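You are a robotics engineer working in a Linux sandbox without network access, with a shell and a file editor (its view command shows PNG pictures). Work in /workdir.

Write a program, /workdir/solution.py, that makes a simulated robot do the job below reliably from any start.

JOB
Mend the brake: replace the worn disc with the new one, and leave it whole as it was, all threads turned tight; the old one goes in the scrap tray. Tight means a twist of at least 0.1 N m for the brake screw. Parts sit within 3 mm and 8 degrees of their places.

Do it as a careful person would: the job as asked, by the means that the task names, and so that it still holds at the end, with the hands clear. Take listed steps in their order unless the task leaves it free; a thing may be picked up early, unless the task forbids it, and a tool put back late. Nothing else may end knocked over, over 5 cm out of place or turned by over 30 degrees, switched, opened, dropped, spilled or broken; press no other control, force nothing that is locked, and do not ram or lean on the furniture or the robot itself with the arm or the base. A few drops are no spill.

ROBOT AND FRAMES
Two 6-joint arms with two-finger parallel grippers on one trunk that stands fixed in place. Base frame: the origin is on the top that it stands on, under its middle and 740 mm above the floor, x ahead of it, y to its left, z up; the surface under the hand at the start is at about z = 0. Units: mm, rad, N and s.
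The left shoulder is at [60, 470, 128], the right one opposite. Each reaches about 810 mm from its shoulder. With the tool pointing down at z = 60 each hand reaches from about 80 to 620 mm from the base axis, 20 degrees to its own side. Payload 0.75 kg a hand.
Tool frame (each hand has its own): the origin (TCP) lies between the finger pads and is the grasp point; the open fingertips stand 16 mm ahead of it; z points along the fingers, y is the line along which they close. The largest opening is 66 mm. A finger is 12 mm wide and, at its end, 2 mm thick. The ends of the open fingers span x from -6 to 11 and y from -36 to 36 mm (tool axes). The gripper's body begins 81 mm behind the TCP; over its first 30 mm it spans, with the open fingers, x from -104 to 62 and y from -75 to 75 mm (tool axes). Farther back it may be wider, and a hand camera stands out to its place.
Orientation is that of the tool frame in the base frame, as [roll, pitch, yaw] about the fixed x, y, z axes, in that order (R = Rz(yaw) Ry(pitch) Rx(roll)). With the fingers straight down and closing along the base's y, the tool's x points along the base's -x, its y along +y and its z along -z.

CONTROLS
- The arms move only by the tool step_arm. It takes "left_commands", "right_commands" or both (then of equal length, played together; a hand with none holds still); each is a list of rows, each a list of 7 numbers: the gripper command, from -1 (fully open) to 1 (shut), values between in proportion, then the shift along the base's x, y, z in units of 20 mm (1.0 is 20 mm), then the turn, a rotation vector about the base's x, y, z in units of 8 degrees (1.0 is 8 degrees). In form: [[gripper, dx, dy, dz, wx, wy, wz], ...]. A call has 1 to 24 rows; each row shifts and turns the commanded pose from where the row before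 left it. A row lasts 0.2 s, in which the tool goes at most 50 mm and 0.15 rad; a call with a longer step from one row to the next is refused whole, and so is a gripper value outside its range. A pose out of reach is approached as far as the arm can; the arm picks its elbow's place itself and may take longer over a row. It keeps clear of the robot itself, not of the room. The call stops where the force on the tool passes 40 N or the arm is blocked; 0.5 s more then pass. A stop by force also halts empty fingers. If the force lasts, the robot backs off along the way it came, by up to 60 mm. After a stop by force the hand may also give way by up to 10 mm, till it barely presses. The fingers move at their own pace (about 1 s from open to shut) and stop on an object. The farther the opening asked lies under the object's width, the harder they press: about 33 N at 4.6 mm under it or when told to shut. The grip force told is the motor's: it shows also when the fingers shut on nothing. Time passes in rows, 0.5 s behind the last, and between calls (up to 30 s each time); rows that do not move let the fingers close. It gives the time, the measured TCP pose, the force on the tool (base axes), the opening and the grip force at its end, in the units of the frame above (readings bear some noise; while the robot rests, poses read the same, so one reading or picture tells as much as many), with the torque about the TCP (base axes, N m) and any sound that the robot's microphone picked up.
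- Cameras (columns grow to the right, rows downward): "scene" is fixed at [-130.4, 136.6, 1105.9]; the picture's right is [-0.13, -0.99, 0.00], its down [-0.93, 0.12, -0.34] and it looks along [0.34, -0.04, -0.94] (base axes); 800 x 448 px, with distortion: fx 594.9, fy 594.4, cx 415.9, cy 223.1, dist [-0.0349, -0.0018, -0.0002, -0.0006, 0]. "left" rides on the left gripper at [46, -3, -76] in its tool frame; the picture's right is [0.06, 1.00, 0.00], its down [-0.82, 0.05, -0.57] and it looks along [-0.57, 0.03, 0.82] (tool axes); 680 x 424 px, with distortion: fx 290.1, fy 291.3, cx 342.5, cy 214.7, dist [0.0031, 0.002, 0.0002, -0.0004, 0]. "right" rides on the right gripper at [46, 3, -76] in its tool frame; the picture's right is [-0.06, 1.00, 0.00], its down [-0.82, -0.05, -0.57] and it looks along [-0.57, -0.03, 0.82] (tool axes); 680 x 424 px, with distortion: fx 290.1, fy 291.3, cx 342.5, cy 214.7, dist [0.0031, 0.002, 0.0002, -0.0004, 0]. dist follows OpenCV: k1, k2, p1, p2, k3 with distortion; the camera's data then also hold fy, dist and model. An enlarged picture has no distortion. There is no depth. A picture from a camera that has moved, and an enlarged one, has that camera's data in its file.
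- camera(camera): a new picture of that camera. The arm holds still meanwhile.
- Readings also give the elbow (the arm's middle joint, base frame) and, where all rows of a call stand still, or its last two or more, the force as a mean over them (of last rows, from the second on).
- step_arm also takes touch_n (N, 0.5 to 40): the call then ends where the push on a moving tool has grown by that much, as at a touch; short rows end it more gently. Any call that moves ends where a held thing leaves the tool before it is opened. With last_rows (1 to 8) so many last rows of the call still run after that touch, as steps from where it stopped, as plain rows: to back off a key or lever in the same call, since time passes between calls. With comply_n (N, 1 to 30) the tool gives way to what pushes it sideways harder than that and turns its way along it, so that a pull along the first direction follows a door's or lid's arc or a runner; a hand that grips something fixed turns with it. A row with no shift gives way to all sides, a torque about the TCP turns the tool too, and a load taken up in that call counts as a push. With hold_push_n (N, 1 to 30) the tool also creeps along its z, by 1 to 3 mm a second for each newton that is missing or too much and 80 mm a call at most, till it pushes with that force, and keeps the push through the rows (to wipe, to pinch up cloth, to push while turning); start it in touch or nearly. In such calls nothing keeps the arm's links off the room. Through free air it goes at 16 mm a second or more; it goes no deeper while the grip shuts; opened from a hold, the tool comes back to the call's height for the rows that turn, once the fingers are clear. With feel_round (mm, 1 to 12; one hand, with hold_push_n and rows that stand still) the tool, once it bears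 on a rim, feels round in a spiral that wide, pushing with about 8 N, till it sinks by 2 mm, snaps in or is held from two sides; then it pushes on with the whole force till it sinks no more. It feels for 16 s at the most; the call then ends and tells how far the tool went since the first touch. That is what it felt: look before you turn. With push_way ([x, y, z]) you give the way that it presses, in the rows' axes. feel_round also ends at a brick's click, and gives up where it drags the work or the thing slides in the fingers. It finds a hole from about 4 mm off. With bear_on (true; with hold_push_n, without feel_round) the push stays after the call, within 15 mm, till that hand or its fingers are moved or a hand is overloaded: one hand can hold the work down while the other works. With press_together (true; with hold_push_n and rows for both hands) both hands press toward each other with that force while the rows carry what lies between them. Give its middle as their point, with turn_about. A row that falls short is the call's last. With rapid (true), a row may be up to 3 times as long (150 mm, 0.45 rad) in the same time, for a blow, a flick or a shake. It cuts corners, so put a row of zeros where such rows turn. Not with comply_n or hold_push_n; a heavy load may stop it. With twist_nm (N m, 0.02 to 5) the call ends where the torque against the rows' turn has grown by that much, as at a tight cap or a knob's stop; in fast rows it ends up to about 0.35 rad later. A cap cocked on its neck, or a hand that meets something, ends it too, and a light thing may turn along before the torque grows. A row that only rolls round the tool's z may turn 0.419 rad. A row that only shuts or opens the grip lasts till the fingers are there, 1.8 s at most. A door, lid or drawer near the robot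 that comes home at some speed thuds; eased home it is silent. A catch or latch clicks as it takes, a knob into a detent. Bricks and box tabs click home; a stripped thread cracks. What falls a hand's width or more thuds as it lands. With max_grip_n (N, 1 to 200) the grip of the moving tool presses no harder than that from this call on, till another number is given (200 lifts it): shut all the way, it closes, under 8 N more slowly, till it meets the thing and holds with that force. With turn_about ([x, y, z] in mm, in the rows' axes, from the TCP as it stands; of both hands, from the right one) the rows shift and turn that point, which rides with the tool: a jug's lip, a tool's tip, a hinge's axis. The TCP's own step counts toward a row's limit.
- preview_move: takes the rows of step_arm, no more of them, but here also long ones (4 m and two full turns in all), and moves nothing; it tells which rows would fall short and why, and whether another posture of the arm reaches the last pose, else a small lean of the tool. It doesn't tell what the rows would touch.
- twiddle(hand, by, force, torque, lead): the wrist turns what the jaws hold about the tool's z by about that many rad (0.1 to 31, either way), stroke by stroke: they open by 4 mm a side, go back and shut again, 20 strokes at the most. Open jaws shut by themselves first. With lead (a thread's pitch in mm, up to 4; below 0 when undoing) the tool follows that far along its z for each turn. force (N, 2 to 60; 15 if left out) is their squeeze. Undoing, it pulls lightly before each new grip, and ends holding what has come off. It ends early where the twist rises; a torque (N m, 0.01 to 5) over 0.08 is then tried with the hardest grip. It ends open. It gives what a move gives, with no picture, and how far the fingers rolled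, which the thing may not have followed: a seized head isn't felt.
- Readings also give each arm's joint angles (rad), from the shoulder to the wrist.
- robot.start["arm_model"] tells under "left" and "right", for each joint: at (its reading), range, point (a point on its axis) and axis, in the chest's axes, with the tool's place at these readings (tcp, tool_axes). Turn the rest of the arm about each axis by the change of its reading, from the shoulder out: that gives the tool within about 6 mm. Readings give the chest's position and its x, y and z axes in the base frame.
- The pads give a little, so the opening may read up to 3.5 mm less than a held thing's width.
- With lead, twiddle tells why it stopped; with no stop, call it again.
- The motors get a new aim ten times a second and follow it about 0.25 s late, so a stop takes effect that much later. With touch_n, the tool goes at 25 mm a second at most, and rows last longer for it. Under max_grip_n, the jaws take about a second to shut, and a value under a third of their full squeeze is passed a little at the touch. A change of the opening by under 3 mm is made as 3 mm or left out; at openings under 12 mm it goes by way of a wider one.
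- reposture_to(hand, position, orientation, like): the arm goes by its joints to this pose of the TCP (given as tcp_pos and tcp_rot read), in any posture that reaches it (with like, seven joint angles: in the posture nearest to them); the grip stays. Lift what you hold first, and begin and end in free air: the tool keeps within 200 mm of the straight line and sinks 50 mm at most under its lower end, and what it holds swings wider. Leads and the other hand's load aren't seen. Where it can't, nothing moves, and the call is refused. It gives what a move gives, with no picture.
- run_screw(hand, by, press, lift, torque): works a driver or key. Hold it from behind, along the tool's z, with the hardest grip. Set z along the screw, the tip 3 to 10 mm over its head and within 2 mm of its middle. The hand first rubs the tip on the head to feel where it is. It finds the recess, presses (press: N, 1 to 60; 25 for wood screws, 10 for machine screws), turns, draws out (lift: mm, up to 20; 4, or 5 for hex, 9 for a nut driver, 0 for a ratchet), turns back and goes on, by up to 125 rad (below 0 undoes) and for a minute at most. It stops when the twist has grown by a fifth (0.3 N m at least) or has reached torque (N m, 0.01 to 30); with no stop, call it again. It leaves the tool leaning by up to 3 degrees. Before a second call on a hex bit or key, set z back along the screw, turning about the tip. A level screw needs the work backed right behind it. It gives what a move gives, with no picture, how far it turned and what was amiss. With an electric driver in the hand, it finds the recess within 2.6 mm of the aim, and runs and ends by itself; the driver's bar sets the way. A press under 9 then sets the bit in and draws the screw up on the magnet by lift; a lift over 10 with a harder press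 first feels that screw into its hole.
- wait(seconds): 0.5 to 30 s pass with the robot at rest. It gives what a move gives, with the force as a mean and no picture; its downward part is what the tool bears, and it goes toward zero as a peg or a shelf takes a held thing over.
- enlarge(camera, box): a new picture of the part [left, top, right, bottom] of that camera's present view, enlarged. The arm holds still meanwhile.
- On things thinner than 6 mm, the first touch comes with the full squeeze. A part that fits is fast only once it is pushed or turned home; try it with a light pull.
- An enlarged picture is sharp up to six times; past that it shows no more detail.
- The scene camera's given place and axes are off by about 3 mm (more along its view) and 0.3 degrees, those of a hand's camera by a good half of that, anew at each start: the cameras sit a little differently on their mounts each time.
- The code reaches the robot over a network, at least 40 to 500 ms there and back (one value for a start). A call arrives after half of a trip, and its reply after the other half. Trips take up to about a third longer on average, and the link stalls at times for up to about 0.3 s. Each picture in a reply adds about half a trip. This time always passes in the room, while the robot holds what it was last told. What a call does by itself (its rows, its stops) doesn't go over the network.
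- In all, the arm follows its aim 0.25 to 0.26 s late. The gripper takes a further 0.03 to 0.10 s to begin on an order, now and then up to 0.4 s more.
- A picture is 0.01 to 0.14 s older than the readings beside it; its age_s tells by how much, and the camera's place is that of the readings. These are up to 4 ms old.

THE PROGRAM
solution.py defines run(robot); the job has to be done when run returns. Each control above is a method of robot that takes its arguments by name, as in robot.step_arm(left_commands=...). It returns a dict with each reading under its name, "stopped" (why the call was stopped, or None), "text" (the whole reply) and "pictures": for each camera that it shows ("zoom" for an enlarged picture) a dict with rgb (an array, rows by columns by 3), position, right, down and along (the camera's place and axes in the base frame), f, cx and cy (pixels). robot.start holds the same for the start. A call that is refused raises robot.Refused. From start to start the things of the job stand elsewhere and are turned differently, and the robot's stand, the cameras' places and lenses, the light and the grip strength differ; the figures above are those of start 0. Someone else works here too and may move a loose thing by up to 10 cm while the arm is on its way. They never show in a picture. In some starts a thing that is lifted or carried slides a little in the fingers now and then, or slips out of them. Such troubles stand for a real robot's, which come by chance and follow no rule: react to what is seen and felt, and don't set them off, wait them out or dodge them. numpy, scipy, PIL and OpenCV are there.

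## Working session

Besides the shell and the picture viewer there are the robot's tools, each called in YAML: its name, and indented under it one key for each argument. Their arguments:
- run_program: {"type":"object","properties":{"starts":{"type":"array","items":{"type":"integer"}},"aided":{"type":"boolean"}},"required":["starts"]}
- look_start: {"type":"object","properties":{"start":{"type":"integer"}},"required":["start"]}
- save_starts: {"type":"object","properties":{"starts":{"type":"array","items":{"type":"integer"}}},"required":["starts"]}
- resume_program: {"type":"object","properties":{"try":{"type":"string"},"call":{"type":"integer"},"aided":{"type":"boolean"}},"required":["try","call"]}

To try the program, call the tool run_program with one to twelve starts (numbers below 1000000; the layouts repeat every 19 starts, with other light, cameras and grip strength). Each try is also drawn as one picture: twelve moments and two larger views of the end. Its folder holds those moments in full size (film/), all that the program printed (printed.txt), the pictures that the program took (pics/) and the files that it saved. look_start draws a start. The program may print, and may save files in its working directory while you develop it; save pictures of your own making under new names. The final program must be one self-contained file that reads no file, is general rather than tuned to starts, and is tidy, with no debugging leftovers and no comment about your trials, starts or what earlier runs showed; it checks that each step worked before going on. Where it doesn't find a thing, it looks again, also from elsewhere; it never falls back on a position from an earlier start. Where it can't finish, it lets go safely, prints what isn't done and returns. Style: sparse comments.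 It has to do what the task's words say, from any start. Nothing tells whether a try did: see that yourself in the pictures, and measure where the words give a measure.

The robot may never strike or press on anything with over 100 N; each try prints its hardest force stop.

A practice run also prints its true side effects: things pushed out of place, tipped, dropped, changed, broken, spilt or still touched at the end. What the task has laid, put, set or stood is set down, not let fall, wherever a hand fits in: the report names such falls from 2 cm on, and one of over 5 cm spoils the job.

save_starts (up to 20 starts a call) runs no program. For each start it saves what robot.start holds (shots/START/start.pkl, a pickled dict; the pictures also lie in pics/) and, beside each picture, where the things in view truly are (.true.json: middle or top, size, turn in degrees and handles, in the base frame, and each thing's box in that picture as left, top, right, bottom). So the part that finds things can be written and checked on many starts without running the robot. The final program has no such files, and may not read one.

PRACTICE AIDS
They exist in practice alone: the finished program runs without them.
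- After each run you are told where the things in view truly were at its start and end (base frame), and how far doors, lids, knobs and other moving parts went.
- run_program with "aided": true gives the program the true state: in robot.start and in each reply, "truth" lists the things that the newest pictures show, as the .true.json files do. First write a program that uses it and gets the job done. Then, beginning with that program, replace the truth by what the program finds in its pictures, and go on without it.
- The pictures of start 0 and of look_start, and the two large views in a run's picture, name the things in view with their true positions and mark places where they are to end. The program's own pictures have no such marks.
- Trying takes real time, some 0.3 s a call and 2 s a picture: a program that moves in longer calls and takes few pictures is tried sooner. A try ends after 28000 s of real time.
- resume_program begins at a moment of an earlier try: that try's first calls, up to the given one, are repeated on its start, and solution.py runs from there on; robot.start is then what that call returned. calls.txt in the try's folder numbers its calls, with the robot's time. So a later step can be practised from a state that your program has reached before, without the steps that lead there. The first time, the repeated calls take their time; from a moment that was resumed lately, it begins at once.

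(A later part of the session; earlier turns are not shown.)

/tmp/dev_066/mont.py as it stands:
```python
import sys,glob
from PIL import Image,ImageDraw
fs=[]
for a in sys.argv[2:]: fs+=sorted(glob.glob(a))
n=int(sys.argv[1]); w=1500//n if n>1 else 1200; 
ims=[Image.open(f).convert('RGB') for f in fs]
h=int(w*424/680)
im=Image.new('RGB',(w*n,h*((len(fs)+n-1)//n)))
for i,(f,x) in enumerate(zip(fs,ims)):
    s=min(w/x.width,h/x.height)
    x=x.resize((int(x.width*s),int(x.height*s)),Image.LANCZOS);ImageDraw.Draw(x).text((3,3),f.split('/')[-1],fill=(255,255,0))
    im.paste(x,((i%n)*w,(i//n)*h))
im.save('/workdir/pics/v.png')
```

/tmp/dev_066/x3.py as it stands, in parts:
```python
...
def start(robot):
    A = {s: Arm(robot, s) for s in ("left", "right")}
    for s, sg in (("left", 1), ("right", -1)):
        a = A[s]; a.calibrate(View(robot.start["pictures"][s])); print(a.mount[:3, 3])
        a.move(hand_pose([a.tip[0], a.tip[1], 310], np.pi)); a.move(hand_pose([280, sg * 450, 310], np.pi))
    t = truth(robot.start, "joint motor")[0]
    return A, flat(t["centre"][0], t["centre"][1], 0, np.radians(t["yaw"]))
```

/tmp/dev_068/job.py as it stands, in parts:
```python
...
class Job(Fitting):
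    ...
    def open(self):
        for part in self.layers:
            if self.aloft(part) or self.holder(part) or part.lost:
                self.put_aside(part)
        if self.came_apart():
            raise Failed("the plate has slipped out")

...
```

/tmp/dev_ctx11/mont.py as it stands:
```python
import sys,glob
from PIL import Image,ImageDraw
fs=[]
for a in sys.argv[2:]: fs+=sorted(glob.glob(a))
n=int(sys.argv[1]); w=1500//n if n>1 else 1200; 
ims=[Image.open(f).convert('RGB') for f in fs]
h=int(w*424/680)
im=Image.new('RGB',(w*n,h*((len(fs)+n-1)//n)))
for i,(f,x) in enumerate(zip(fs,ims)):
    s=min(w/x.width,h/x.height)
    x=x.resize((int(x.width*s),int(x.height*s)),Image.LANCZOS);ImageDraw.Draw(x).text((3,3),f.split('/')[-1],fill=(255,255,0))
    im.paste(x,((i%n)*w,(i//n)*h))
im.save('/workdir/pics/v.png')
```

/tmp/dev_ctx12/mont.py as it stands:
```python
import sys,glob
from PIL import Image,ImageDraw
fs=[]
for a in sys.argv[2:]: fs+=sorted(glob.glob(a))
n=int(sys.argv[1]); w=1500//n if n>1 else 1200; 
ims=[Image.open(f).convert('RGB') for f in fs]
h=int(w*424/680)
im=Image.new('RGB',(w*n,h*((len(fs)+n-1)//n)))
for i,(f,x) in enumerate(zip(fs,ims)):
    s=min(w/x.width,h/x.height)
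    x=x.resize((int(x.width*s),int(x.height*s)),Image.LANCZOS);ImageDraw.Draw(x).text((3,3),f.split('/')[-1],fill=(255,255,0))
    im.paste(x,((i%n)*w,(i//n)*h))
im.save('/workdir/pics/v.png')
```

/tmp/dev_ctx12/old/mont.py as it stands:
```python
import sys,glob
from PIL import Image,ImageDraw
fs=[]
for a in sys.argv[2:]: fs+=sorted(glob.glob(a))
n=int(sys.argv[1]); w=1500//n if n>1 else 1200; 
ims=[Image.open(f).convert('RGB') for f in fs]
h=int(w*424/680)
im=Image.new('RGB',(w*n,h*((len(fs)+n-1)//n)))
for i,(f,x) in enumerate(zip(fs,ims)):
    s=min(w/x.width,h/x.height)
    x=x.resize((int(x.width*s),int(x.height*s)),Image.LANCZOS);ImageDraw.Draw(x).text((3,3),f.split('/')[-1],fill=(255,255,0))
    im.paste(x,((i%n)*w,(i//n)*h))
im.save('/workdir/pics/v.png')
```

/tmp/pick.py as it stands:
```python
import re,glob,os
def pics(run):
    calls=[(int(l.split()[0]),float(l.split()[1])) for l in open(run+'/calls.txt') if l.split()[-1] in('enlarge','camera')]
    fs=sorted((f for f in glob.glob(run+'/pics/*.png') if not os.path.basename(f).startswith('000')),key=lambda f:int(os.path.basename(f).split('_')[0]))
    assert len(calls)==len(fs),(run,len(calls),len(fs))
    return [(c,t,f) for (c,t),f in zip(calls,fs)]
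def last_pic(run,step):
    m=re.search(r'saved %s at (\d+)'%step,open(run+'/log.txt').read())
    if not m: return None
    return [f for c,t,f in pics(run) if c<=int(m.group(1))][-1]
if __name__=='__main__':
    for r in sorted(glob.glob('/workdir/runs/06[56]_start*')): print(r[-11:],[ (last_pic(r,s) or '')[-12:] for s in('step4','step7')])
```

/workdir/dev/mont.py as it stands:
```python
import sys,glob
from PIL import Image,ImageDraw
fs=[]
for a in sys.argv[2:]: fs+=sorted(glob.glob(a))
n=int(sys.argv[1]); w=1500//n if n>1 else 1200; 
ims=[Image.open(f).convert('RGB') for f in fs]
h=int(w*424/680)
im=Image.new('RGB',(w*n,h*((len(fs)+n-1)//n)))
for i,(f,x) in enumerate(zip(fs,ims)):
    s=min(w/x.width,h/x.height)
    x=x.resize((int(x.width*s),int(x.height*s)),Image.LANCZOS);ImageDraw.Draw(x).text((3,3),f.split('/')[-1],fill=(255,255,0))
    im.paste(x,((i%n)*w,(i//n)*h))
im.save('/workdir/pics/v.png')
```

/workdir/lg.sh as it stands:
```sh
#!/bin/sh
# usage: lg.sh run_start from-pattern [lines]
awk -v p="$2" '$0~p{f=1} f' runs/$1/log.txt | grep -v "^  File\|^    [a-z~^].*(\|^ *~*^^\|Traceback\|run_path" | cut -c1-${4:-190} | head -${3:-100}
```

run_program:
  starts: [81,83,86,91,90,80,94,79,84,88,93,89]
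  aided: true

```text
start 81: the program crashed; ended at 1622 s after 1039 calls; force stops 0; side effects: none; picture: runs/068_start81/film.png
truly, at the start (base frame, mm): joint motor middle [165.0, -39.0, 52.0], turned -108.0 degrees; new disc middle [17.0, 151.0, 13.0], turned -48.0 degrees; pressure plate middle [165.0, -39.0, 88.0], turned -108.0 degrees; green magnet housing middle [165.0, -39.0, 102.0], turned -108.0 degrees; scrap tray top [48.0, -288.0, 4.0], turned -90.0 degrees; cross screwdriver middle [152.0, 212.0, 24.0], turned -82.0 degrees; red hose plug middle [97.0, 642.0, 16.0], turned 0.0 degrees; scrap tray middle [48.0, -288.0, 15.0], turned -90.0 degrees; hose chart middle [416.0, 870.0, 133.0], turned -90.0 degrees; brake leaflet middle [383.0, -84.0, 133.0], turned -83.0 degrees
truly, at the end (base frame, mm): joint motor middle [165.0, -39.0, 52.0], turned -108.0 degrees; new disc middle [165.0, -39.0, 80.0], turned -18.0 degrees; pressure plate middle [165.0, -168.0, 4.0], turned -94.0 degrees; green magnet housing middle [170.0, -163.0, 18.0], turned -90.0 degrees; brake screw middle [170.0, -130.0, 16.0], turned -117.0 degrees; brake screw middle [171.0, -197.0, 16.0], turned 4.0 degrees; worn disc middle [46.0, -283.0, 8.0], turned -10.0 degrees; scrap tray top [47.0, -282.0, 4.0], turned -90.0 degrees; brake leaflet middle [383.0, -84.0, 133.0], turned -83.0 degrees; scrap tray middle [47.0, -282.0, 15.0], turned -90.0 degrees; cross screwdriver middle [154.0, 212.0, 24.0], turned -83.0 degrees; red hose plug middle [97.0, 642.0, 16.0], turned 0.0 degrees; repair board middle [73.0, 201.0, 9.0], turned -82.0 degrees
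saved step1 at 25 t 42.3
saved step2 at 234 t 356.8
saved step3 at 300 t 470.5
taking the cover off: the plate has slipped out
taking the cover off: the plate is not found
taking the cover off: the plate is not found
taking the cover off: the plate is not found
taking the cover off: the plate is not found
taking the cover off: the plate is not found
saved step4 at 748 t 1230.1
saved step5 at 783 t 1283.9
saved step6 at 836 t 1340.6
putting the cover back: the plate can't be put aside
putting the cover back: the plate does not go on
putting the cover back: the plate is out of reach
putting the cover back: the plate can't be put aside
putting the cover back: the plate can't be put aside
Traceback (most recent call last):
  File "solution.py", line 2088, in run
    left = job.work()
  File "solution.py", line 2045, in work
    step()
    ~~~~^^
  File "solution.py", line 1996, in close
    self.mount(part)
    ~~~~~~~~~~^^^^^^
  File "solution.py", line 1909, in mount
    self.put_aside(part)
    ~~~~~~~~~~~~~~^^^^^^
  File "solution.py", line 1775, in put_aside
    raise Failed(f"the {part.name} can't be put aside")
<run_path>.Failed: the plate can't be put aside

start 83: the program ran to its end; ended at 1215 s after 597 calls; force stops 0; side effects: none; picture: runs/068_start83/film.png
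truly, at the start (base frame, mm): joint motor middle [144.0, 2.0, 52.0], turned -140.0 degrees; new disc middle [39.0, 188.0, 13.0], turned 161.0 degrees; pressure plate middle [144.0, 2.0, 88.0], turned -140.0 degrees; green magnet housing middle [144.0, 2.0, 102.0], turned -140.0 degrees; brake screw middle [170.0, 24.0, 96.0], turned -140.0 degrees; brake screw middle [118.0, -19.0, 96.0], turned -140.0 degrees; worn disc middle [144.0, 2.0, 80.0], turned -140.0 degrees; brake leaflet middle [398.0, -69.0, 133.0], turned -94.0 degrees; cross screwdriver middle [181.0, 246.0, 24.0], turned -81.0 degrees; repair board middle [102.0, 233.0, 9.0], turned -81.0 degrees; scrap tray middle [61.0, -293.0, 15.0], turned -82.0 degrees
truly, at the end (base frame, mm): joint motor middle [144.0, 2.0, 52.0], turned -140.0 degrees; new disc middle [144.0, 2.0, 80.0], turned -140.0 degrees; pressure plate middle [124.0, 166.0, 13.0], turned -139.0 degrees; green magnet housing middle [124.0, 167.0, 27.0], turned -141.0 degrees; brake screw middle [150.0, 189.0, 21.0], turned 158.0 degrees; brake screw middle [99.0, 145.0, 21.0], turned 75.0 degrees; worn disc middle [63.0, -298.0, 8.0], turned -144.0 degrees; scrap tray top [61.0, -293.0, 4.0], turned -82.0 degrees; cross screwdriver middle [182.0, 245.0, 24.0], turned -81.0 degrees; scrap tray middle [61.0, -293.0, 15.0], turned -82.0 degrees; repair board middle [102.0, 233.0, 9.0], turned -81.0 degrees
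saved step1 at 32 t 74.5
saved step2 at 236 t 483.1
saved step3 at 267 t 545.8
taking the cover off: the plate has slipped out
saved step4 at 319 t 656.8
   !! 714.4 stopped in row 4 (right hand): the held thing left the tool; the commanded pose is now the measured one []
putting the worn disc in the scrap tray: the worn disc slipped out of the hand
saved step5 at 358 t 733.1
   !! 765.8 stopped in row 5 (left hand): the held thing left the tool; the commanded pose is now the measured one []
fitting the new disc: the new disc slipped out of the hand
saved step6 at 444 t 880.4
putting the cover back: the plate can't be put aside
putting the cover back: the plate is not found
putting the cover back: the plate can't be put aside
putting the cover back: the plate can't be put aside
putting the cover back: the plate can't be put aside
putting the cover back: the plate can't be put aside
putting the cover back: the plate can't be put aside
Not done: putting the cover back; tightening the screws; putting the driver back

start 86: the program ran to its end; ended at 559 s after 306 calls; force stops 0; side effects: br driver is still touched; picture: runs/068_start86/film.png
truly, at the start (base frame, mm): joint motor middle [130.0, 51.0, 52.0], turned 68.0 degrees; new disc middle [60.0, -206.0, 13.0], turned 176.0 degrees; pressure plate middle [130.0, 51.0, 88.0], turned 68.0 degrees; green magnet housing middle [130.0, 51.0, 102.0], turned 68.0 degrees; brake screw middle [117.0, 19.0, 96.0], turned 68.0 degrees; brake screw middle [143.0, 82.0, 96.0], turned 68.0 degrees; scrap tray top [88.0, 235.0, 4.0], turned 85.0 degrees; yellow hose plug middle [176.0, -692.0, 16.0], turned 180.0 degrees; blue hose plug middle [135.0, -692.0, 16.0], turned 180.0 degrees; scrap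 tray middle [88.0, 235.0, 15.0], turned 85.0 degrees; green hose plug middle [94.0, -692.0, 16.0], turned 180.0 degrees
truly, at the end (base frame, mm): joint motor middle [130.0, 51.0, 52.0], turned 68.0 degrees; new disc middle [60.0, -206.0, 13.0], turned 176.0 degrees; pressure plate middle [130.0, 51.0, 88.0], turned 68.0 degrees; green magnet housing middle [130.0, 51.0, 102.0], turned 68.0 degrees; brake screw middle [117.0, 19.0, 96.0], turned 68.0 degrees; brake screw middle [143.0, 82.0, 96.0], turned 68.0 degrees; scrap tray top [88.0, 235.0, 4.0], turned 85.0 degrees; cross screwdriver middle [288.0, -439.0, 303.0], turned 5.0 degrees; yellow hose plug middle [176.0, -692.0, 16.0], turned 180.0 degrees; blue hose plug middle [135.0, -692.0, 16.0], turned 180.0 degrees; scrap tray middle [88.0, 235.0, 15.0], turned 85.0 degrees; green hose plug middle [94.0, -692.0, 16.0], turned 180.0 degrees
saved step1 at 32 t 66.0
undoing the screws: the driver is not where it should be
undoing the screws: the driver was not taken over
undoing the screws: the driver was not taken over
undoing the screws: the driver is not where it should be
undoing the screws: the driver is not where it should be
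undoing the screws: the driver is not where it should be
undoing the screws: the driver is not where it should be
Not done: undoing the screws; laying the driver down; taking the cover off; putting the worn disc in the scrap tray; fitting the new disc; putting the cover back; tightening the screws; putting the driver back

start 91: the program ran to its end; ended at 1264 s after 755 calls; force stops 0; side effects: none; picture: runs/068_start91/film.png
truly, at the start (base frame, mm): joint motor middle [173.0, 19.0, 52.0], turned 127.0 degrees; new disc middle [290.0, -154.0, 4.0], turned -27.0 degrees; pressure plate middle [173.0, 19.0, 88.0], turned 127.0 degrees; green magnet housing middle [173.0, 19.0, 102.0], turned 127.0 degrees; brake screw middle [194.0, -8.0, 96.0], turned 127.0 degrees; brake screw middle [153.0, 46.0, 96.0], turned 127.0 degrees; worn disc middle [173.0, 19.0, 80.0], turned 127.0 degrees; scrap tray top [138.0, 289.0, 4.0], turned 91.0 degrees; scrap tray middle [138.0, 289.0, 15.0], turned 91.0 degrees; repair board middle [100.0, -246.0, 9.0], turned 85.0 degrees; cross screwdriver middle [20.0, -239.0, 24.0], turned 85.0 degrees
truly, at the end (base frame, mm): joint motor middle [173.0, 19.0, 52.0], turned 127.0 degrees; new disc middle [173.0, 19.0, 80.0], turned -53.0 degrees; pressure plate middle [173.0, 19.0, 88.0], turned 127.0 degrees; green magnet housing middle [173.0, 20.0, 102.0], turned 126.0 degrees; brake screw middle [194.0, -8.0, 96.0], turned 179.0 degrees; brake screw middle [153.0, 46.0, 96.0], turned -108.0 degrees; worn disc middle [131.0, 288.0, 8.0], turned -29.0 degrees; yellow hose plug middle [226.0, -642.0, 16.0], turned 180.0 degrees; blue hose plug middle [185.0, -642.0, 16.0], turned 180.0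 degrees; scrap tray middle [133.0, 289.0, 15.0], turned 91.0 degrees; green hose plug middle [144.0, -642.0, 16.0], turned 180.0 degrees; red hose plug middle [103.0, -642.0, 16.0], turned 180.0 degrees; repair board middle [100.0, -246.0, 9.0], turned 85.0 degrees; cross screwdriver middle [23.0, -236.0, 24.0], turned 85.0 degrees
saved step1 at 25 t 48.3
saved step2 at 242 t 437.9
saved step3 at 311 t 571.8
saved step4 at 349 t 642.0
saved step5 at 386 t 703.1
saved step6 at 445 t 784.9
saved step7 at 503 t 867.0
saved step8 at 719 t 1197.4
saved step9 at 755 t 1264.3
The brake is mended.

start 90: the program ran to its end; ended at 983 s after 726 calls; force stops 0; side effects: none; picture: runs/068_start90/film.png
truly, at the start (base frame, mm): joint motor middle [143.0, 27.0, 52.0], turned 100.0 degrees; new disc middle [267.0, -206.0, 4.0], turned 119.0 degrees; pressure plate middle [143.0, 27.0, 88.0], turned 100.0 degrees; green magnet housing middle [143.0, 27.0, 102.0], turned 100.0 degrees; brake screw middle [149.0, -7.0, 96.0], turned 100.0 degrees; brake screw middle [137.0, 60.0, 96.0], turned 100.0 degrees; worn disc middle [143.0, 27.0, 80.0], turned 100.0 degrees; scrap tray top [141.0, 290.0, 4.0], turned 113.0 degrees; scrap tray middle [141.0, 290.0, 15.0], turned 113.0 degrees; repair board middle [85.0, -229.0, 9.0], turned 92.0 degrees; cross screwdriver middle [5.0, -232.0, 24.0], turned 92.0 degrees
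truly, at the end (base frame, mm): joint motor middle [143.0, 27.0, 52.0], turned 100.0 degrees; new disc middle [143.0, 27.0, 80.0], turned -80.0 degrees; pressure plate middle [143.0, 27.0, 88.0], turned 100.0 degrees; green magnet housing middle [143.0, 27.0, 102.0], turned 100.0 degrees; brake screw middle [149.0, -7.0, 96.0], turned 44.0 degrees; brake screw middle [137.0, 60.0, 96.0], turned -137.0 degrees; worn disc middle [134.0, 291.0, 8.0], turned -47.0 degrees; scrap tray top [136.0, 290.0, 4.0], turned 113.0 degrees; yellow hose plug middle [226.0, -642.0, 16.0], turned 180.0 degrees; blue hose plug middle [185.0, -642.0, 16.0], turned 180.0 degrees; scrap tray middle [136.0, 290.0, 15.0], turned 113.0 degrees; green hose plug middle [144.0, -642.0, 16.0], turned 180.0 degrees; red hose plug middle [103.0, -642.0, 16.0], turned 180.0 degrees; repair board middle [85.0, -229.0, 9.0], turned 92.0 degrees
saved step1 at 20 t 29.5
   !! 209.1 stopped in row 14 (left hand): the torque grew by the amount asked; the commanded pose is now the measured one []
   !! 226.2 stopped in row 11 (left hand): the torque grew by the amount asked; the commanded pose is now the measured one []
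saved step2 at 257 t 373.9
saved step3 at 295 t 434.2
saved step4 at 332 t 490.9
saved step5 at 368 t 541.6
saved step6 at 417 t 601.8
saved step7 at 462 t 652.5
saved step8 at 690 t 931.2
saved step9 at 726 t 983.4
The brake is mended.

start 80: the program ran to its end; ended at 1232 s after 865 calls; force stops 3, the hardest at 54 N; side effects: none; picture: runs/068_start80/film.png
truly, at the start (base frame, mm): joint motor middle [125.0, 18.0, 52.0], turned -95.0 degrees; new disc middle [-32.0, 234.0, 13.0], turned 162.0 degrees; pressure plate middle [125.0, 18.0, 88.0], turned -95.0 degrees; green magnet housing middle [125.0, 18.0, 102.0], turned -95.0 degrees; brake screw middle [128.0, 52.0, 96.0], turned -95.0 degrees; brake screw middle [122.0, -16.0, 96.0], turned -95.0 degrees; worn disc middle [125.0, 18.0, 80.0], turned -95.0 degrees; brake leaflet middle [379.0, 23.0, 133.0], turned -94.0 degrees; cross screwdriver middle [103.0, 225.0, 24.0], turned -102.0 degrees; scrap tray middle [12.0, -242.0, 15.0], turned -110.0 degrees; repair board middle [25.0, 242.0, 9.0], turned -102.0 degrees
truly, at the end (base frame, mm): joint motor middle [125.0, 18.0, 52.0], turned -95.0 degrees; new disc middle [-32.0, 234.0, 13.0], turned 162.0 degrees; pressure plate middle [125.0, 18.0, 88.0], turned -95.0 degrees; green magnet housing middle [125.0, 19.0, 102.0], turned -95.0 degrees; brake screw middle [128.0, 52.0, 96.0], turned -46.0 degrees; brake screw middle [122.0, -16.0, 96.0], turned -137.0 degrees; worn disc middle [125.0, 18.0, 80.0], turned -95.0 degrees; cross screwdriver middle [99.0, 231.0, 24.0], turned -103.0 degrees
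saved step1 at 65 t 131.4
   !! 143.2 stopped in row 6 (left hand): the force on the tool passed its limit at 54 N (the readings are from after the stop); the commanded pose is now the measured one []
undoing the screws: stopped in row 6 (left hand): the force on the tool passed its limit at 54 N (the readings are from after the stop); the commanded pose is now the measured one
saved step2 at 333 t 537.5
saved step3 at 368 t 591.7
saved step4 at 406 t 653.7
saved step5 at 440 t 698.3
saved step6 at 487 t 758.2
saved step7 at 542 t 820.0
   !! 990.3 stopped in row 15 (right hand): the force on the tool passed its limit at 40 N (the readings are from after the stop); the commanded pose is now the measured one []
   !! 1012.0 stopped in row 1 (right hand): the force on the tool passed its limit at 40 N (the readings are from after the stop); the commanded pose is now the measured one []
tightening the screws: stopped in row 1 (right hand): the force on the tool passed its limit at 40 N (the readings are from after the stop); the commanded pose is now the measured one
saved step8 at 830 t 1172.4
saved step9 at 865 t 1232.4
The brake is mended.

start 94: the program ran to its end; ended at 1251 s after 905 calls; force stops 0; side effects: none; picture: runs/068_start94/film.png
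truly, at the start (base frame, mm): joint motor middle [112.0, 29.0, 52.0], turned -92.0 degrees; new disc middle [265.0, 15.0, 4.0], turned -145.0 degrees; pressure plate middle [112.0, 29.0, 88.0], turned -92.0 degrees; green magnet housing middle [112.0, 29.0, 102.0], turned -92.0 degrees; brake screw middle [113.0, 63.0, 96.0], turned -92.0 degrees; brake screw middle [111.0, -5.0, 96.0], turned -92.0 degrees; worn disc middle [112.0, 29.0, 80.0], turned -92.0 degrees; scrap tray top [120.0, -241.0, 4.0], turned -92.0 degrees; brake leaflet middle [450.0, -12.0, 133.0], turned -101.0 degrees; cross screwdriver middle [213.0, 262.0, 24.0], turned -81.0 degrees; scrap tray middle [120.0, -241.0, 15.0], turned -92.0 degrees; repair board middle [134.0, 250.0, 9.0], turned -81.0 degrees
truly, at the end (base frame, mm): joint motor middle [111.0, 29.0, 52.0], turned -91.0 degrees; new disc middle [111.0, 29.0, 80.0], turned 178.0 degrees; pressure plate middle [111.0, 29.0, 88.0], turned -91.0 degrees; green magnet housing middle [111.0, 28.0, 102.0], turned -92.0 degrees; brake screw middle [112.0, 63.0, 96.0], turned 48.0 degrees; brake screw middle [110.0, -5.0, 96.0], turned -43.0 degrees; worn disc middle [119.0, -237.0, 8.0], turned -52.0 degrees; scrap tray top [121.0, -237.0, 4.0], turned -91.0 degrees; cross screwdriver middle [211.0, 263.0, 24.0], turned -83.0 degrees; repair board middle [134.0, 250.0, 9.0], turned -81.0 degrees; scrap tray middle [121.0, -237.0, 15.0], turned -91.0 degrees; green hose plug middle [106.0, 692.0, 16.0], turned 0.0 degrees; blue hose plug middle [65.0, 692.0, 16.0], turned 0.0 degrees
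saved step1 at 20 t 30.5
   !! 235.3 stopped in row 10 (right hand): the torque grew by the amount asked; the commanded pose is now the measured one []
   !! 264.5 stopped in row 10 (right hand): the torque grew by the amount asked; the commanded pose is now the measured one []
   !! 308.7 stopped in row 10 (right hand): the torque grew by the amount asked; the commanded pose is now the measured one []
   !! 320.2 stopped in row 10 (right hand): the torque grew by the amount asked; the commanded pose is now the measured one []
   !! 344.6 stopped in row 9 (right hand): the torque grew by the amount asked; the commanded pose is now the measured one []
   !! 359.7 stopped in row 9 (right hand): the torque grew by the amount asked; the commanded pose is now the measured one []
   !! 385.8 stopped in row 10 (right hand): the torque grew by the amount asked; the commanded pose is now the measured one []
   !! 412.2 stopped in row 10 (right hand): the torque grew by the amount asked; the commanded pose is now the measured one []
saved step2 at 380 t 563.5
saved step3 at 411 t 614.4
saved step4 at 446 t 674.8
saved step5 at 485 t 734.4
saved step6 at 546 t 801.7
saved step7 at 597 t 862.8
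saved step8 at 874 t 1196.2
saved step9 at 905 t 1251.3
The brake is mended.

start 79: the program ran to its end; ended at 1358 s after 753 calls; force stops 0; side effects: none; picture: runs/068_start79/film.png
truly, at the start (base frame, mm): joint motor middle [163.0, 96.0, 52.0], turned 98.0 degrees; new disc middle [177.0, -72.0, 12.0], turned -47.0 degrees; pressure plate middle [163.0, 96.0, 88.0], turned 98.0 degrees; green magnet housing middle [163.0, 96.0, 102.0], turned 98.0 degrees; brake screw middle [168.0, 63.0, 96.0], turned 98.0 degrees; brake screw middle [158.0, 130.0, 96.0], turned 98.0 degrees; scrap tray top [113.0, 279.0, 4.0], turned 111.0 degrees; scrap tray middle [113.0, 279.0, 15.0], turned 111.0 degrees; red hose plug middle [103.0, -642.0, 16.0], turned 180.0 degrees
truly, at the end (base frame, mm): joint motor middle [163.0, 96.0, 52.0], turned 98.0 degrees; new disc middle [177.0, -72.0, 12.0], turned -47.0 degrees; pressure plate middle [216.0, -2.0, 4.0], turned 8.0 degrees; green magnet housing middle [216.0, 0.0, 18.0], turned 7.0 degrees; brake screw middle [182.0, -4.0, 12.0], turned -22.0 degrees; brake screw middle [249.0, 4.0, 12.0], turned 165.0 degrees; worn disc middle [163.0, 96.0, 80.0], turned 98.0 degrees; scrap tray top [113.0, 279.0, 4.0], turned 111.0 degrees; yellow hose plug middle [226.0, -642.0, 16.0], turned 180.0 degrees; scrap tray middle [113.0, 279.0, 15.0], turned 111.0 degrees; red hose plug middle [103.0, -642.0, 16.0], turned 180.0 degrees; repair board middle [75.0, -214.0, 9.0], turned 105.0 degrees
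saved step1 at 20 t 30.2
undoing the screws: the driver is not where it should be
saved step2 at 229 t 389.1
saved step3 at 265 t 455.2
taking the cover off: the plate has slipped out
taking the cover off: the plate is not found
taking the cover off: the plate is not found
taking the cover off: the plate is not found
taking the cover off: the plate is not found
taking the cover off: the plate is not found
taking the cover off: the plate is not found
Not done: taking the cover off; putting the worn disc in the scrap tray; fitting the new disc; putting the cover back; tightening the screws; putting the driver back

start 84: the program ran to its end; ended at 1328 s after 742 calls; force stops 0; side effects: none; picture: runs/068_start84/film.png
truly, at the start (base frame, mm): joint motor middle [151.0, -54.0, 52.0], turned -131.0 degrees; new disc middle [25.0, 151.0, 13.0], turned 39.0 degrees; pressure plate middle [151.0, -54.0, 88.0], turned -131.0 degrees; green magnet housing middle [151.0, -54.0, 102.0], turned -131.0 degrees; worn disc middle [151.0, -54.0, 80.0], turned -131.0 degrees; scrap tray middle [71.0, -281.0, 15.0], turned -80.0 degrees; cross screwdriver middle [203.0, 186.0, 24.0], turned -89.0 degrees; brake leaflet middle [439.0, -62.0, 133.0], turned -92.0 degrees; hose chart middle [417.0, 870.0, 133.0], turned -90.0 degrees
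truly, at the end (base frame, mm): joint motor middle [151.0, -54.0, 52.0], turned -131.0 degrees; new disc middle [151.0, -54.0, 80.0], turned 139.0 degrees; pressure plate middle [151.0, -54.0, 88.0], turned -131.0 degrees; green magnet housing middle [151.0, -54.0, 102.0], turned -131.0 degrees; brake screw middle [174.0, -28.0, 96.0], turned -56.0 degrees; brake screw middle [129.0, -80.0, 96.0], turned -152.0 degrees; cross screwdriver middle [209.0, 180.0, 24.0], turned -90.0 degrees; scrap tray middle [71.0, -275.0, 15.0], turned -80.0 degrees
saved step1 at 35 t 74.1
saved step2 at 253 t 489.1
saved step3 at 318 t 626.2
saved step4 at 354 t 699.9
saved step5 at 390 t 764.4
saved step6 at 443 t 844.2
saved step7 at 500 t 929.7
saved step8 at 710 t 1264.1
saved step9 at 742 t 1328.2
The brake is mended.

start 88: the program ran to its end; ended at 1056 s after 606 calls; force stops 0; side effects: none; picture: runs/068_start88/film.png
truly, at the start (base frame, mm): joint motor middle [189.0, 84.0, 52.0], turned 120.0 degrees; new disc middle [290.0, -132.0, 13.0], turned -2.0 degrees; pressure plate middle [189.0, 84.0, 88.0], turned 120.0 degrees; green magnet housing middle [189.0, 84.0, 102.0], turned 120.0 degrees; brake screw middle [206.0, 55.0, 96.0], turned 120.0 degrees; brake screw middle [172.0, 113.0, 96.0], turned 120.0 degrees; worn disc middle [189.0, 84.0, 80.0], turned 120.0 degrees; scrap tray top [178.0, 250.0, 4.0], turned 93.0 degrees; yellow hose plug middle [276.0, -692.0, 16.0], turned 180.0 degrees; blue hose plug middle [235.0, -692.0, 16.0], turned 180.0 degrees; green hose plug middle [194.0, -692.0, 16.0], turned 180.0 degrees; red hose plug middle [153.0, -692.0, 16.0], turned 180.0 degrees; repair board middle [170.0,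 -233.0, 9.0], turned 93.0 degrees; scrap tray middle [178.0, 250.0, 15.0], turned 93.0 degrees; cross screwdriver middle [90.0, -238.0, 24.0], turned 93.0 degrees
truly, at the end (base frame, mm): joint motor middle [189.0, 84.0, 52.0], turned 120.0 degrees; new disc middle [189.0, 84.0, 80.0], turned 120.0 degrees; pressure plate middle [201.0, 378.0, 4.0], turned 103.0 degrees; green magnet housing middle [201.0, 377.0, 18.0], turned 103.0 degrees; brake screw middle [208.0, 344.0, 12.0], turned -95.0 degrees; brake screw middle [193.0, 410.0, 12.0], turned -5.0 degrees; worn disc middle [180.0, 244.0, 8.0], turned 92.0 degrees; scrap tray top [183.0, 250.0, 4.0], turned 92.0 degrees; scrap tray middle [183.0, 250.0, 15.0], turned 92.0 degrees; repair board middle [170.0, -233.0, 9.0], turned 93.0 degrees; yellow hose plug middle [276.0, -692.0, 16.0], turned 180.0 degrees; blue hose plug middle [235.0, -692.0, 16.0], turned 180.0 degrees; cross screwdriver middle [92.0, -236.0, 24.0], turned 92.0 degrees; green hose plug middle [194.0, -692.0, 16.0], turned 180.0 degrees; red hose plug middle [153.0, -692.0, 16.0], turned 180.0 degrees
.7 None ["left hand out of reach, approached as far as the arm can: row 4 (row 4: the arm would meet the robot's body; short by 3.0 mm and 0.017 rad)"]
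putting the cover back: the cover was missed
   !! 936.4 None ["left hand out of reach, approached as far as the arm can: row 3 (row 3: the arm would meet the robot's body; short by 5.0 mm and 0.0 rad)"]
   !! 938.8 None ["left hand out of reach, approached as far as the arm can: row 1 (row 1: the arm would meet the robot's body; short by 4.0 mm and 0.017 rad)"]
   !! 940.7 None ["left hand out of reach, approached as far as the arm can: row 1 (row 1: the arm would meet the robot's body; short by 4.0 mm and 0.0 rad)"]
   !! 942.7 None ["left hand out of reach, approached as far as the arm can: row 1 (row 1: the arm would meet the robot's body; short by 12.0 mm and 0.017 rad)"]
   !! 945.5 None ["left hand out of reach, approached as far as the arm can: row 5 (row 5: the arm would meet the robot's body; short by 3.0 mm and 0.017 rad)"]
putting the cover back: the cover was missed
   !! 989.1 None ["left hand out of reach, approached as far as the arm can: row 2 (row 2: the arm would meet the robot's body; short by 4.0 mm and 0.0 rad)"]
   !! 991.0 None ["left hand out of reach, approached as far as the arm can: row 1 (row 1: the arm would meet the robot's body; short by 11.0 mm and 0.017 rad)"]
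   !! 993.7 None ["left hand out of reach, approached as far as the arm can: row 5 (row 5: the arm would meet the robot's body; short by 3.0 mm and 0.017 rad)"]
putting the cover back: the cover was missed
   !! 1034.9 None ["left hand out of reach, approached as far as the arm can: row 3 (row 3: the arm would meet the robot's body; short by 3.0 mm and 0.0 rad)"]
   !! 1037.3 None ["left hand out of reach, approached as far as the arm can: row 1 (row 1: the arm would meet the robot's body; short by 4.0 mm and 0.0 rad)"]
   !! 1039.2 None ["left hand out of reach, approached as far as the arm can: row 1 (row 1: the arm would meet the robot's body; short by 5.0 mm and 0.0 rad)"]
   !! 1041.1 None ["left hand out of reach, approached as far as the arm can: row 1 (row 1: the arm would meet the robot's body; short by 12.0 mm and 0.0 rad)"]
   !! 1044.1 None ["left hand out of reach, approached as far as the arm can: row 6 (row 6: the arm would meet the robot's body; short by 3.0 mm and 0.017 rad)"]
putting the cover back: the cover was missed
Not done: putting the cover back; tightening the screws; putting the driver back

start 93: the program ran to its end; ended at 1388 s after 815 calls; force stops 0; side effects: none; picture: runs/068_start93/film.png
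truly, at the start (base frame, mm): joint motor middle [179.0, -75.0, 52.0], turned -58.0 degrees; new disc middle [12.0, 89.0, 9.0], turned -27.0 degrees; pressure plate middle [179.0, -75.0, 88.0], turned -58.0 degrees; green magnet housing middle [179.0, -75.0, 102.0], turned -58.0 degrees; worn disc middle [179.0, -75.0, 80.0], turned -58.0 degrees; scrap tray top [122.0, -278.0, 4.0], turned -94.0 degrees; scrap tray middle [122.0, -278.0, 15.0], turned -94.0 degrees; cross screwdriver middle [223.0, 231.0, 24.0], turned -88.0 degrees; red hose plug middle [147.0, 692.0, 16.0], turned 0.0 degrees; green hose plug middle [106.0, 692.0, 16.0], turned 0.0 degrees; repair board middle [143.0, 228.0, 9.0], turned -88.0 degrees; blue hose plug middle [65.0, 692.0, 16.0], turned 0.0 degrees
truly, at the end (base frame, mm): joint motor middle [179.0, -75.0, 52.0], turned -58.0 degrees; new disc middle [151.0, 270.0, 13.0], turned -57.0 degrees; pressure plate middle [238.0, -188.0, 4.0], turned -163.0 degrees; green magnet housing middle [238.0, -188.0, 18.0], turned -163.0 degrees; brake screw middle [271.0, -179.0, 12.0], turned -34.0 degrees; worn disc middle [179.0, -74.0, 80.0], turned -58.0 degrees; scrap tray top [122.0, -278.0, 4.0], turned -94.0 degrees; cross screwdriver middle [223.0, 230.0, 24.0], turned -88.0 degrees; scrap tray middle [122.0, -278.0, 15.0], turned -94.0 degrees; repair board middle [143.0, 228.0, 9.0], turned -88.0 degrees; red hose plug middle [147.0, 692.0, 16.0], turned 0.0 degrees; green hose plug middle [106.0, 692.0, 16.0], turned 0.0 degrees
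saved step1 at 25 t 41.6
saved step2 at 215 t 348.1
saved step3 at 280 t 465.9
taking the cover off: the plate has slipped out
taking the cover off: the plate is not found
taking the cover off: the plate is not found
taking the cover off: the plate is not found
taking the cover off: the plate is not found
taking the cover off: the plate is not found
taking the cover off: the plate is not found
Not done: taking the cover off; putting the worn disc in the scrap tray; fitting the new disc; putting the cover back; tightening the screws; putting the driver back

start 89: the program ran to its end; ended at 1023 s after 698 calls; force stops 0; side effects: none; picture: runs/068_start89/film.png
truly, at the start (base frame, mm): joint motor middle [144.0, -50.0, 52.0], turned -112.0 degrees; new disc middle [92.0, 244.0, 13.0], turned 177.0 degrees; pressure plate middle [144.0, -50.0, 88.0], turned -112.0 degrees; green magnet housing middle [144.0, -50.0, 102.0], turned -112.0 degrees; brake screw middle [156.0, -18.0, 96.0], turned -112.0 degrees; brake screw middle [131.0, -82.0, 96.0], turned -112.0 degrees; cross screwdriver middle [217.0, 234.0, 24.0], turned -93.0 degrees; red hose plug middle [147.0, 692.0, 16.0], turned 0.0 degrees; scrap tray middle [114.0, -243.0, 15.0], turned -78.0 degrees; repair board middle [137.0, 238.0, 9.0], turned -93.0 degrees; green hose plug middle [106.0, 692.0, 16.0], turned 0.0 degrees
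truly, at the end (base frame, mm): joint motor middle [144.0, -50.0, 52.0], turned -112.0 degrees; pressure plate middle [144.0, -50.0, 88.0], turned -112.0 degrees; green magnet housing middle [144.0, -50.0, 102.0], turned -112.0 degrees; brake screw middle [156.0, -18.0, 96.0], turned -146.0 degrees; brake screw middle [131.0, -82.0, 96.0], turned 122.0 degrees; worn disc middle [120.0, -244.0, 8.0], turned 141.0 degrees; scrap tray top [118.0, -242.0, 4.0], turned -78.0 degrees; cross screwdriver middle [217.0, 232.0, 24.0], turned -93.0 degrees; repair board middle [137.0, 238.0, 9.0], turned -93.0 degrees; scrap tray middle [118.0, -242.0, 15.0], turned -78.0 degrees; red hose plug middle [147.0, 692.0, 16.0], turned 0.0 degrees; green hose plug middle [106.0, 692.0, 16.0], turned 0.0 degrees
saved step1 at 21 t 29.9
saved step2 at 215 t 341.9
saved step3 at 251 t 401.1
saved step4 at 292 t 475.8
saved step5 at 322 t 518.3
saved step6 at 369 t 577.2
saved step7 at 436 t 658.1
saved step8 at 662 t 960.2
saved step9 at 698 t 1023.1
The brake is mended.
```

```bash
cd /workdir; ./lg.sh 068_start80 "saved step3" 400 170 | grep -v "fit motor\|lower\|unsettled" | sed -n 1,70p; grep -n "fit new disc\|fit tray\|fit driver" runs/068_start80/log.txt | head -20 | cut -c1-160
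```

```text
saved step3 at 368 t 591.7
plan cover 2.65 right lean 36 cam [-0.32  0.74  0.59] [120.15  24.    88.  ]
plan cover 2.65 right lean 36 cam [-0.32  0.74  0.59] [ 190. -104.    8.]
plan cover 2.65 right lean 36 cam [-0.32  0.74  0.59] [ 190. -104.    8.]
take cover [0.86 1.31 1.39] [ 1.06 -0.38 -1.05] [-1.9 -4.5  0.6] 618.6
   gripped 50.2 [-0.01  0.06  1.03] [ 0.83 -0.28 -0.81] [-1.48 -3.3   0.91]
   lifted [  0.28  -0.96 -12.27] [-1.34 -0.24  0.39] [ 1.7  3.2 -8. ]
  fit cover 0.94 224 [119.41  24.85 126.55] [ 0.26 -0.3  -0.32] [-1.19  0.51  1.07]
   down [ 0.02 -2.06  1.53] [-2.3 -2.7  5. ]
  fit cover 0.90 171 [ 189.38 -101.11    3.87] [-0.63  0.81 -2.6 ] [-0.5  -0.26  2.  ]
  fit housing 0.86 124 [190.86 -98.63  11.81] [ 1.49  2.46 -0.06] [-0.09  0.06  0.39]
plate shows 0.47 34 band 8
saved step4 at 406 t 653.7
plan worn disc 1.97 right lean 32 cam [-0.36  0.77  0.53] [  12.42 -243.61    8.  ]
take worn disc [-0.66 -1.12  0.75] [ 0.12 -0.36 -0.08] [-0.3 -1.1  1.1] 670.6
   gripped 45.0 [-0.33 -1.11  1.06] [ 0.16 -0.44 -0.14] [-0.06 -2.68  3.5 ]
   lifted [  0.6   -0.74 -13.07] [-1.45  0.23 -0.08] [ 1.9  3.5 -3.8]
  fit worn disc 1.00 225 [118.7  22.1 115. ] [ 0.7   0.39 -0.09] [-0.18  0.82 -0.19]
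  fit worn disc 0.98 121 [  13.06 -244.18  116.82] [-0.04 -0.06 -0.46] [-0.13 -0.83  0.1 ]
  fit tray 0.96 224 [  11.79 -238.97   27.78] [-0.57  4.62  2.78] [-0.13  0.08 -0.35]
   down [0.89 1.09 1.25] [ 0.7 -6.1 11.2]
  fit worn disc 1.00 183 [  10.3  -235.89    5.07] [-0.58  4.13 -1.67] [-0.42  1.24  0.14]
saved step5 at 440 t 698.3
plan new disc 3.37 right lean 28 cam [ 0.62 -0.15 -0.77] [120.15  24.    80.  ]
plan new disc 3.37 right lean 28 cam [ 0.62 -0.15 -0.77] [120.15  24.    80.  ]
  fit new disc 0.74 80 [   8.59 -234.63    6.5 ] [-13.38   6.6   -7.18] [  6.84 -22.98  14.76]
plan new disc 2.07 right lean 32 cam [-0.86  0.01  0.51] [120.15  24.    80.  ]
  fit new disc 0.94 122 [  10.03 -235.57    5.49] [ 1.43 -0.94 -1.01] [ 0.78 -0.1   0.73]
  fit new disc 1.00 226 [  10.47 -235.96    5.46] [ 0.44 -0.39 -0.03] [ 0.03  0.53 -0.31]
take new disc [-0.15 -0.36 -0.24] [ 0.36 -0.07 -0.44] [ 0.7 -1.6  6.1] 722.8
   gripped 45.0 [ 0.28 -0.25 -0.35] [ 0.5  -0.19 -0.3 ] [-0.34 -1.74  3.77]
   lifted [0. 0. 0.] [0. 0. 0.] [-0.34 -1.74  3.77]
  fit new disc 1.00 228 [   9.17 -238.41   47.54] [-0.23  0.31  0.8 ] [ 0.02 -0.25 -0.59]
  fit new disc 1.00 150 [161.35  72.75 136.48] [ 0.01 -0.11  0.61] [-0.29  0.57  0.12]
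  fit new disc 1.00 203 [119.45  23.45 120.39] [ 0.08 -0.05  0.15] [ 0.01 -0.57 -0.15]
  fit new disc 1.00 194 [120.09  24.78 111.22] [ 0.   -0.01 -0.  ] [-0.    0.08  0.43]
hover [ -0.04  -0.53 -30.98] [-0.36  0.81 -0.21] 737.8 [  8.98 -30.03  -2.83  -0.06  -1.4    3.57]
  fit new disc 1.00 184 [119.92  23.94 103.04] [-0.01  0.01 -0.02] [-0.03  0.14  0.01]
   sunk [  0.31  -0.26 -23.17] [ 0.4   0.45 -0.08] [-0.5 -1.6  0.8]
  fit new disc 1.00 176 [117.32  25.14  96.57] [-0.03  0.    0.01] [ 0.05 -0.13  0.22]
  fit new disc 1.00 168 [120.39  23.87  91.94] [ 0.01 -0.    0.04] [ 0.2  -0.03  0.03]
hover [ -0.13   0.13 -11.91] [-0.12  0.66  0.48] 745.0 [  9.19 -30.18  -0.38   1.86  -5.61   0.3 ]
  fit new disc 1.00 158 [120.03  23.59  83.58] [ 0.    0.   -0.04] [-0.02 -0.14  0.08]
   sunk [ 0.2   0.23 -2.98] [0.21 0.38 0.16] [-0.3 -0.8  1. ]
   seated [-0.13 -0.66  0.46] [0.27 0.04 0.26] [-1.2 -6.7  8.7]
  fit new disc 1.00 129 [120.11  24.3   79.95] [-0.03  0.31 -0.05] [ 0.01  0.29 -0.07]
  fit new disc 1.00 129 [120.11  24.31  79.95] [-0.    0.01  0.  ] [-0.07  0.16 -0.04]
   left [ 0.31  0.06 79.95] [ -0.72  -0.1  179.9 ] misfit 0.4 [('joint', [125.0, 18.0, 52.0], -95.0, 0), ('new d', [-32.0, 234.0, 13.0], 162.0, 0), ('press', [192.0, -107
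saved step6 at 487 t 758.2
plan cover 2.84 right lean 32 cam [-0.15  0.84  0.53] [120.15  24.    88.  ]
plan cover 2.84 right lean 32 cam [-0.15  0.84  0.53] [120.15  24.    88.  ]
  fit cover 0.82 156 [ 190.79 -101.42    4.34] [ 1.41 -0.31  0.47] [ 0.67 -0.39 -0.43]
  fit cover 0.97 218 [ 190.9  -102.18    4.93] [ 0.11 -0.77  0.59] [-0.53  0.2   0.28]
take cover [0.11 0.52 1.27] [ 0.97 -0.44 -0.47] [-2.5 -4.9  2.4] 771.1
   gripped 49.9 [-0.61  0.42  1.47] [ 0.89 -0.66 -0.19] [-2.03 -3.72  3.03]
   lifted [0. 0. 0.] [0. 0. 0.] [-2.03 -3.72  3.03]
  fit cover 0.97 233 [ 188.86 -102.58   43.83] [ 0.59  0.17 -0.14] [0.18 0.05 0.32]
  fit cover 0.99 237 [169.75  71.95 138.97] [-0.03  0.02 -0.02] [ 0.1  -0.04  0.03]
  fit cover 0.99 286 [119.56  24.32 121.96] [ 0.08 -0.05  0.08] [-0.14  0.02  0.03]
  fit cover 1.00 287 [120.48  24.13 110.56] [0.01 0.   0.  ] [-0.04  0.01  0.01]
hover [ -0.06  -0.34 -23.7 ] [-0.61  0.76  0.29] 787.2 [  8.02 -35.79 -11.44  -3.48  -6.07   8.63]
  fit cover 1.00 287 [120.36  24.23 102.86] [-0.01 -0.01 -0.01] [-0.01  0.03  0.01]
   sunk [ -0.22  -0.07 -15.05] [0.4  0.56 0.56] [-0.1 -2.5 -1.1]
  fit cover 0.99 286 [120.32  24.09 103.06] [0. 0. 0.] [-0.01 -0.   -0.  ]
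  fit cover 1.00 287 [119.92  23.99  99.57] [-0. -0.  0.] [0.   0.01 0.  ]
hover [ -0.19  -0.17 -11.46] [0.17 0.74 0.83] 797.5 [  7.49 -33.6   -7.94  -1.54  -8.51   0.23]
  fit cover 1.00 288 [119.88  24.13  90.76] [ 0.    0.01 -0.01] [ 0.03 -0.07  0.03]
   sunk [ 0.23  0.03 -2.91] [0.81 0.4  0.7 ] [-0.2 -1.3 -1.7]
   seated [-0.18 -0.59 -1.51] [0.81 0.41 0.7 ] [-1.5 -9.3  6.5]
  fit cover 0.98 247 [120.34  24.51  89.14] [0.19 0.52 1.14] [ 0.07  0.16 -0.33]
14:  fit driver 0.86 128 [107.15 278.21  24.34] [15.39 -6.27  0.34] [0.11 3.43 8.04]
15:  fit new disc 0.75 80 [  21.97 -241.23   13.67] [-0.35  0.37  3.67] [-9.38 20.57 -2.1 ]
16:  fit tray 0.70 413 [  10.41 -240.3    26.22] [ 2.12 -4.63  1.22] [ -0.08  -0.24 140.89]
57:  fit driver 0.86 129 [107.37 278.31  24.42] [15.17 -6.24  0.42] [0.14 3.42 8.12]
243:  fit tray 0.96 224 [  11.79 -238.97   27.78] [-0.57  4.62  2.78] [-0.13  0.08 -0.35]
255:  fit new disc 0.74 80 [   8.59 -234.63    6.5 ] [-13.38   6.6   -7.18] [  6.84 -22.98  14.76]
257:  fit new disc 0.94 122 [  10.03 -235.57    5.49] [ 1.43 -0.94 -1.01] [ 0.78 -0.1   0.73]
258:  fit new disc 1.00 226 [  10.47 -235.96    5.46] [ 0.44 -0.39 -0.03] [ 0.03  0.53 -0.31]
262:  fit new disc 1.00 228 [   9.17 -238.41   47.54] [-0.23  0.31  0.8 ] [ 0.02 -0.25 -0.59]
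263:  fit new disc 1.00 150 [161.35  72.75 136.48] [ 0.01 -0.11  0.61] [-0.29  0.57  0.12]
265:  fit new disc 1.00 203 [119.45  23.45 120.39] [ 0.08 -0.05  0.15] [ 0.01 -0.57 -0.15]
267:  fit new disc 1.00 194 [120.09  24.78 111.22] [ 0.   -0.01 -0.  ] [-0.    0.08  0.43]
272:  fit new disc 1.00 184 [119.92  23.94 103.04] [-0.01  0.01 -0.02] [-0.03  0.14  0.01]
275:  fit new disc 1.00 176 [117.32  25.14  96.57] [-0.03  0.    0.01] [ 0.05 -0.13  0.22]
277:  fit new disc 1.00 168 [120.39  23.87  91.94] [ 0.01 -0.    0.04] [ 0.2  -0.03  0.03]
282:  fit new disc 1.00 158 [120.03  23.59  83.58] [ 0.    0.   -0.04] [-0.02 -0.14  0.08]
291:  fit new disc 1.00 129 [120.11  24.3   79.95] [-0.03  0.31 -0.05] [ 0.01  0.29 -0.07]
293:  fit new disc 1.00 129 [120.11  24.31  79.95] [-0.    0.01  0.  ] [-0.07  0.16 -0.04]
```

```bash
cd /workdir; for d in runs/068_start*; do echo "$d: $(grep 'plate shows' $d/log.txt | sed 's/plate shows//' | tr '\n' '|')"; done
```

```text
runs/068_start79:  0.33 80 band 12| 0.11 92 band 13|
runs/068_start80:  0.47 34 band 8| 0.82 38 band 8|
runs/068_start81:  0.21 34 band 8| 0.28 35 band 8|
runs/068_start83:  0.24 92 band 13| 0.36 54 band 9|
runs/068_start84:  0.37 85 band 12| 0.79 34 band 8|
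runs/068_start86: 
runs/068_start88:  0.58 82 band 12| 0.56 82 band 12| 0.56 82 band 12| 0.53 82 band 12| 0.55 82 band 12| 0.54 82 band 12| 0.55 82 band 12|
runs/068_start89:  0.33 15 band 9| 0.39 36 band 9| 0.77 38 band 8|
runs/068_start90:  0.55 34 band 8| 0.80 35 band 8|
runs/068_start91:  0.41 79 band 11| 0.79 36 band 8|
runs/068_start93:  0.28 87 band 13| 0.30 34 band 8|
runs/068_start94:  0.23 67 band 9| 0.46 68 band 10| 0.75 43 band 9|
```

```bash
cd /workdir; cat > /tmp/sv.py <<'E'
import sys,re,glob; sys.path.insert(0,'/tmp')
from pick import pics
def side_pics(run):
    """pictures of the first came_apart call"""
    log=open(run+'/log.txt').read()
    P=pics(run)
    m=re.search(r'TROUBLE taking the cover off the plate has slipped out ([\d.]+)',log)
    m4=re.search(r'saved step4 at \d+ t ([\d.]+)',log)
    t=float((m or m4).group(1))
    n=len(re.findall('plate shows',log[:(m or m4).start()]))
    return [f for c,tt,f in P if tt<=t+.3][-n:]
if __name__=='__main__':
    print(' '.join(f for s in sys.argv[1:] for f in side_pics('/workdir/runs/068_start'+s)))
E
python /tmp/sv.py 79 81 83 93 94 89; python dev/mont.py 3 $(python /tmp/sv.py 79 81 83 93 94 89)
```

```text
/workdir/runs/068_start79/pics/341_zoom.png /workdir/runs/068_start79/pics/347_zoom.png /workdir/runs/068_start81/pics/376_zoom.png /workdir/runs/068_start81/pics/379_zoom.png /workdir/runs/068_start83/pics/338_zoom.png /workdir/runs/068_start83/pics/342_zoom.png /workdir/runs/068_start93/pics/359_zoom.png /workdir/runs/068_start93/pics/362_zoom.png /workdir/runs/068_start94/pics/490_zoom.png /workdir/runs/068_start94/pics/494_zoom.png /workdir/runs/068_start89/pics/326_zoom.png /workdir/runs/068_start89/pics/332_zoom.png
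```

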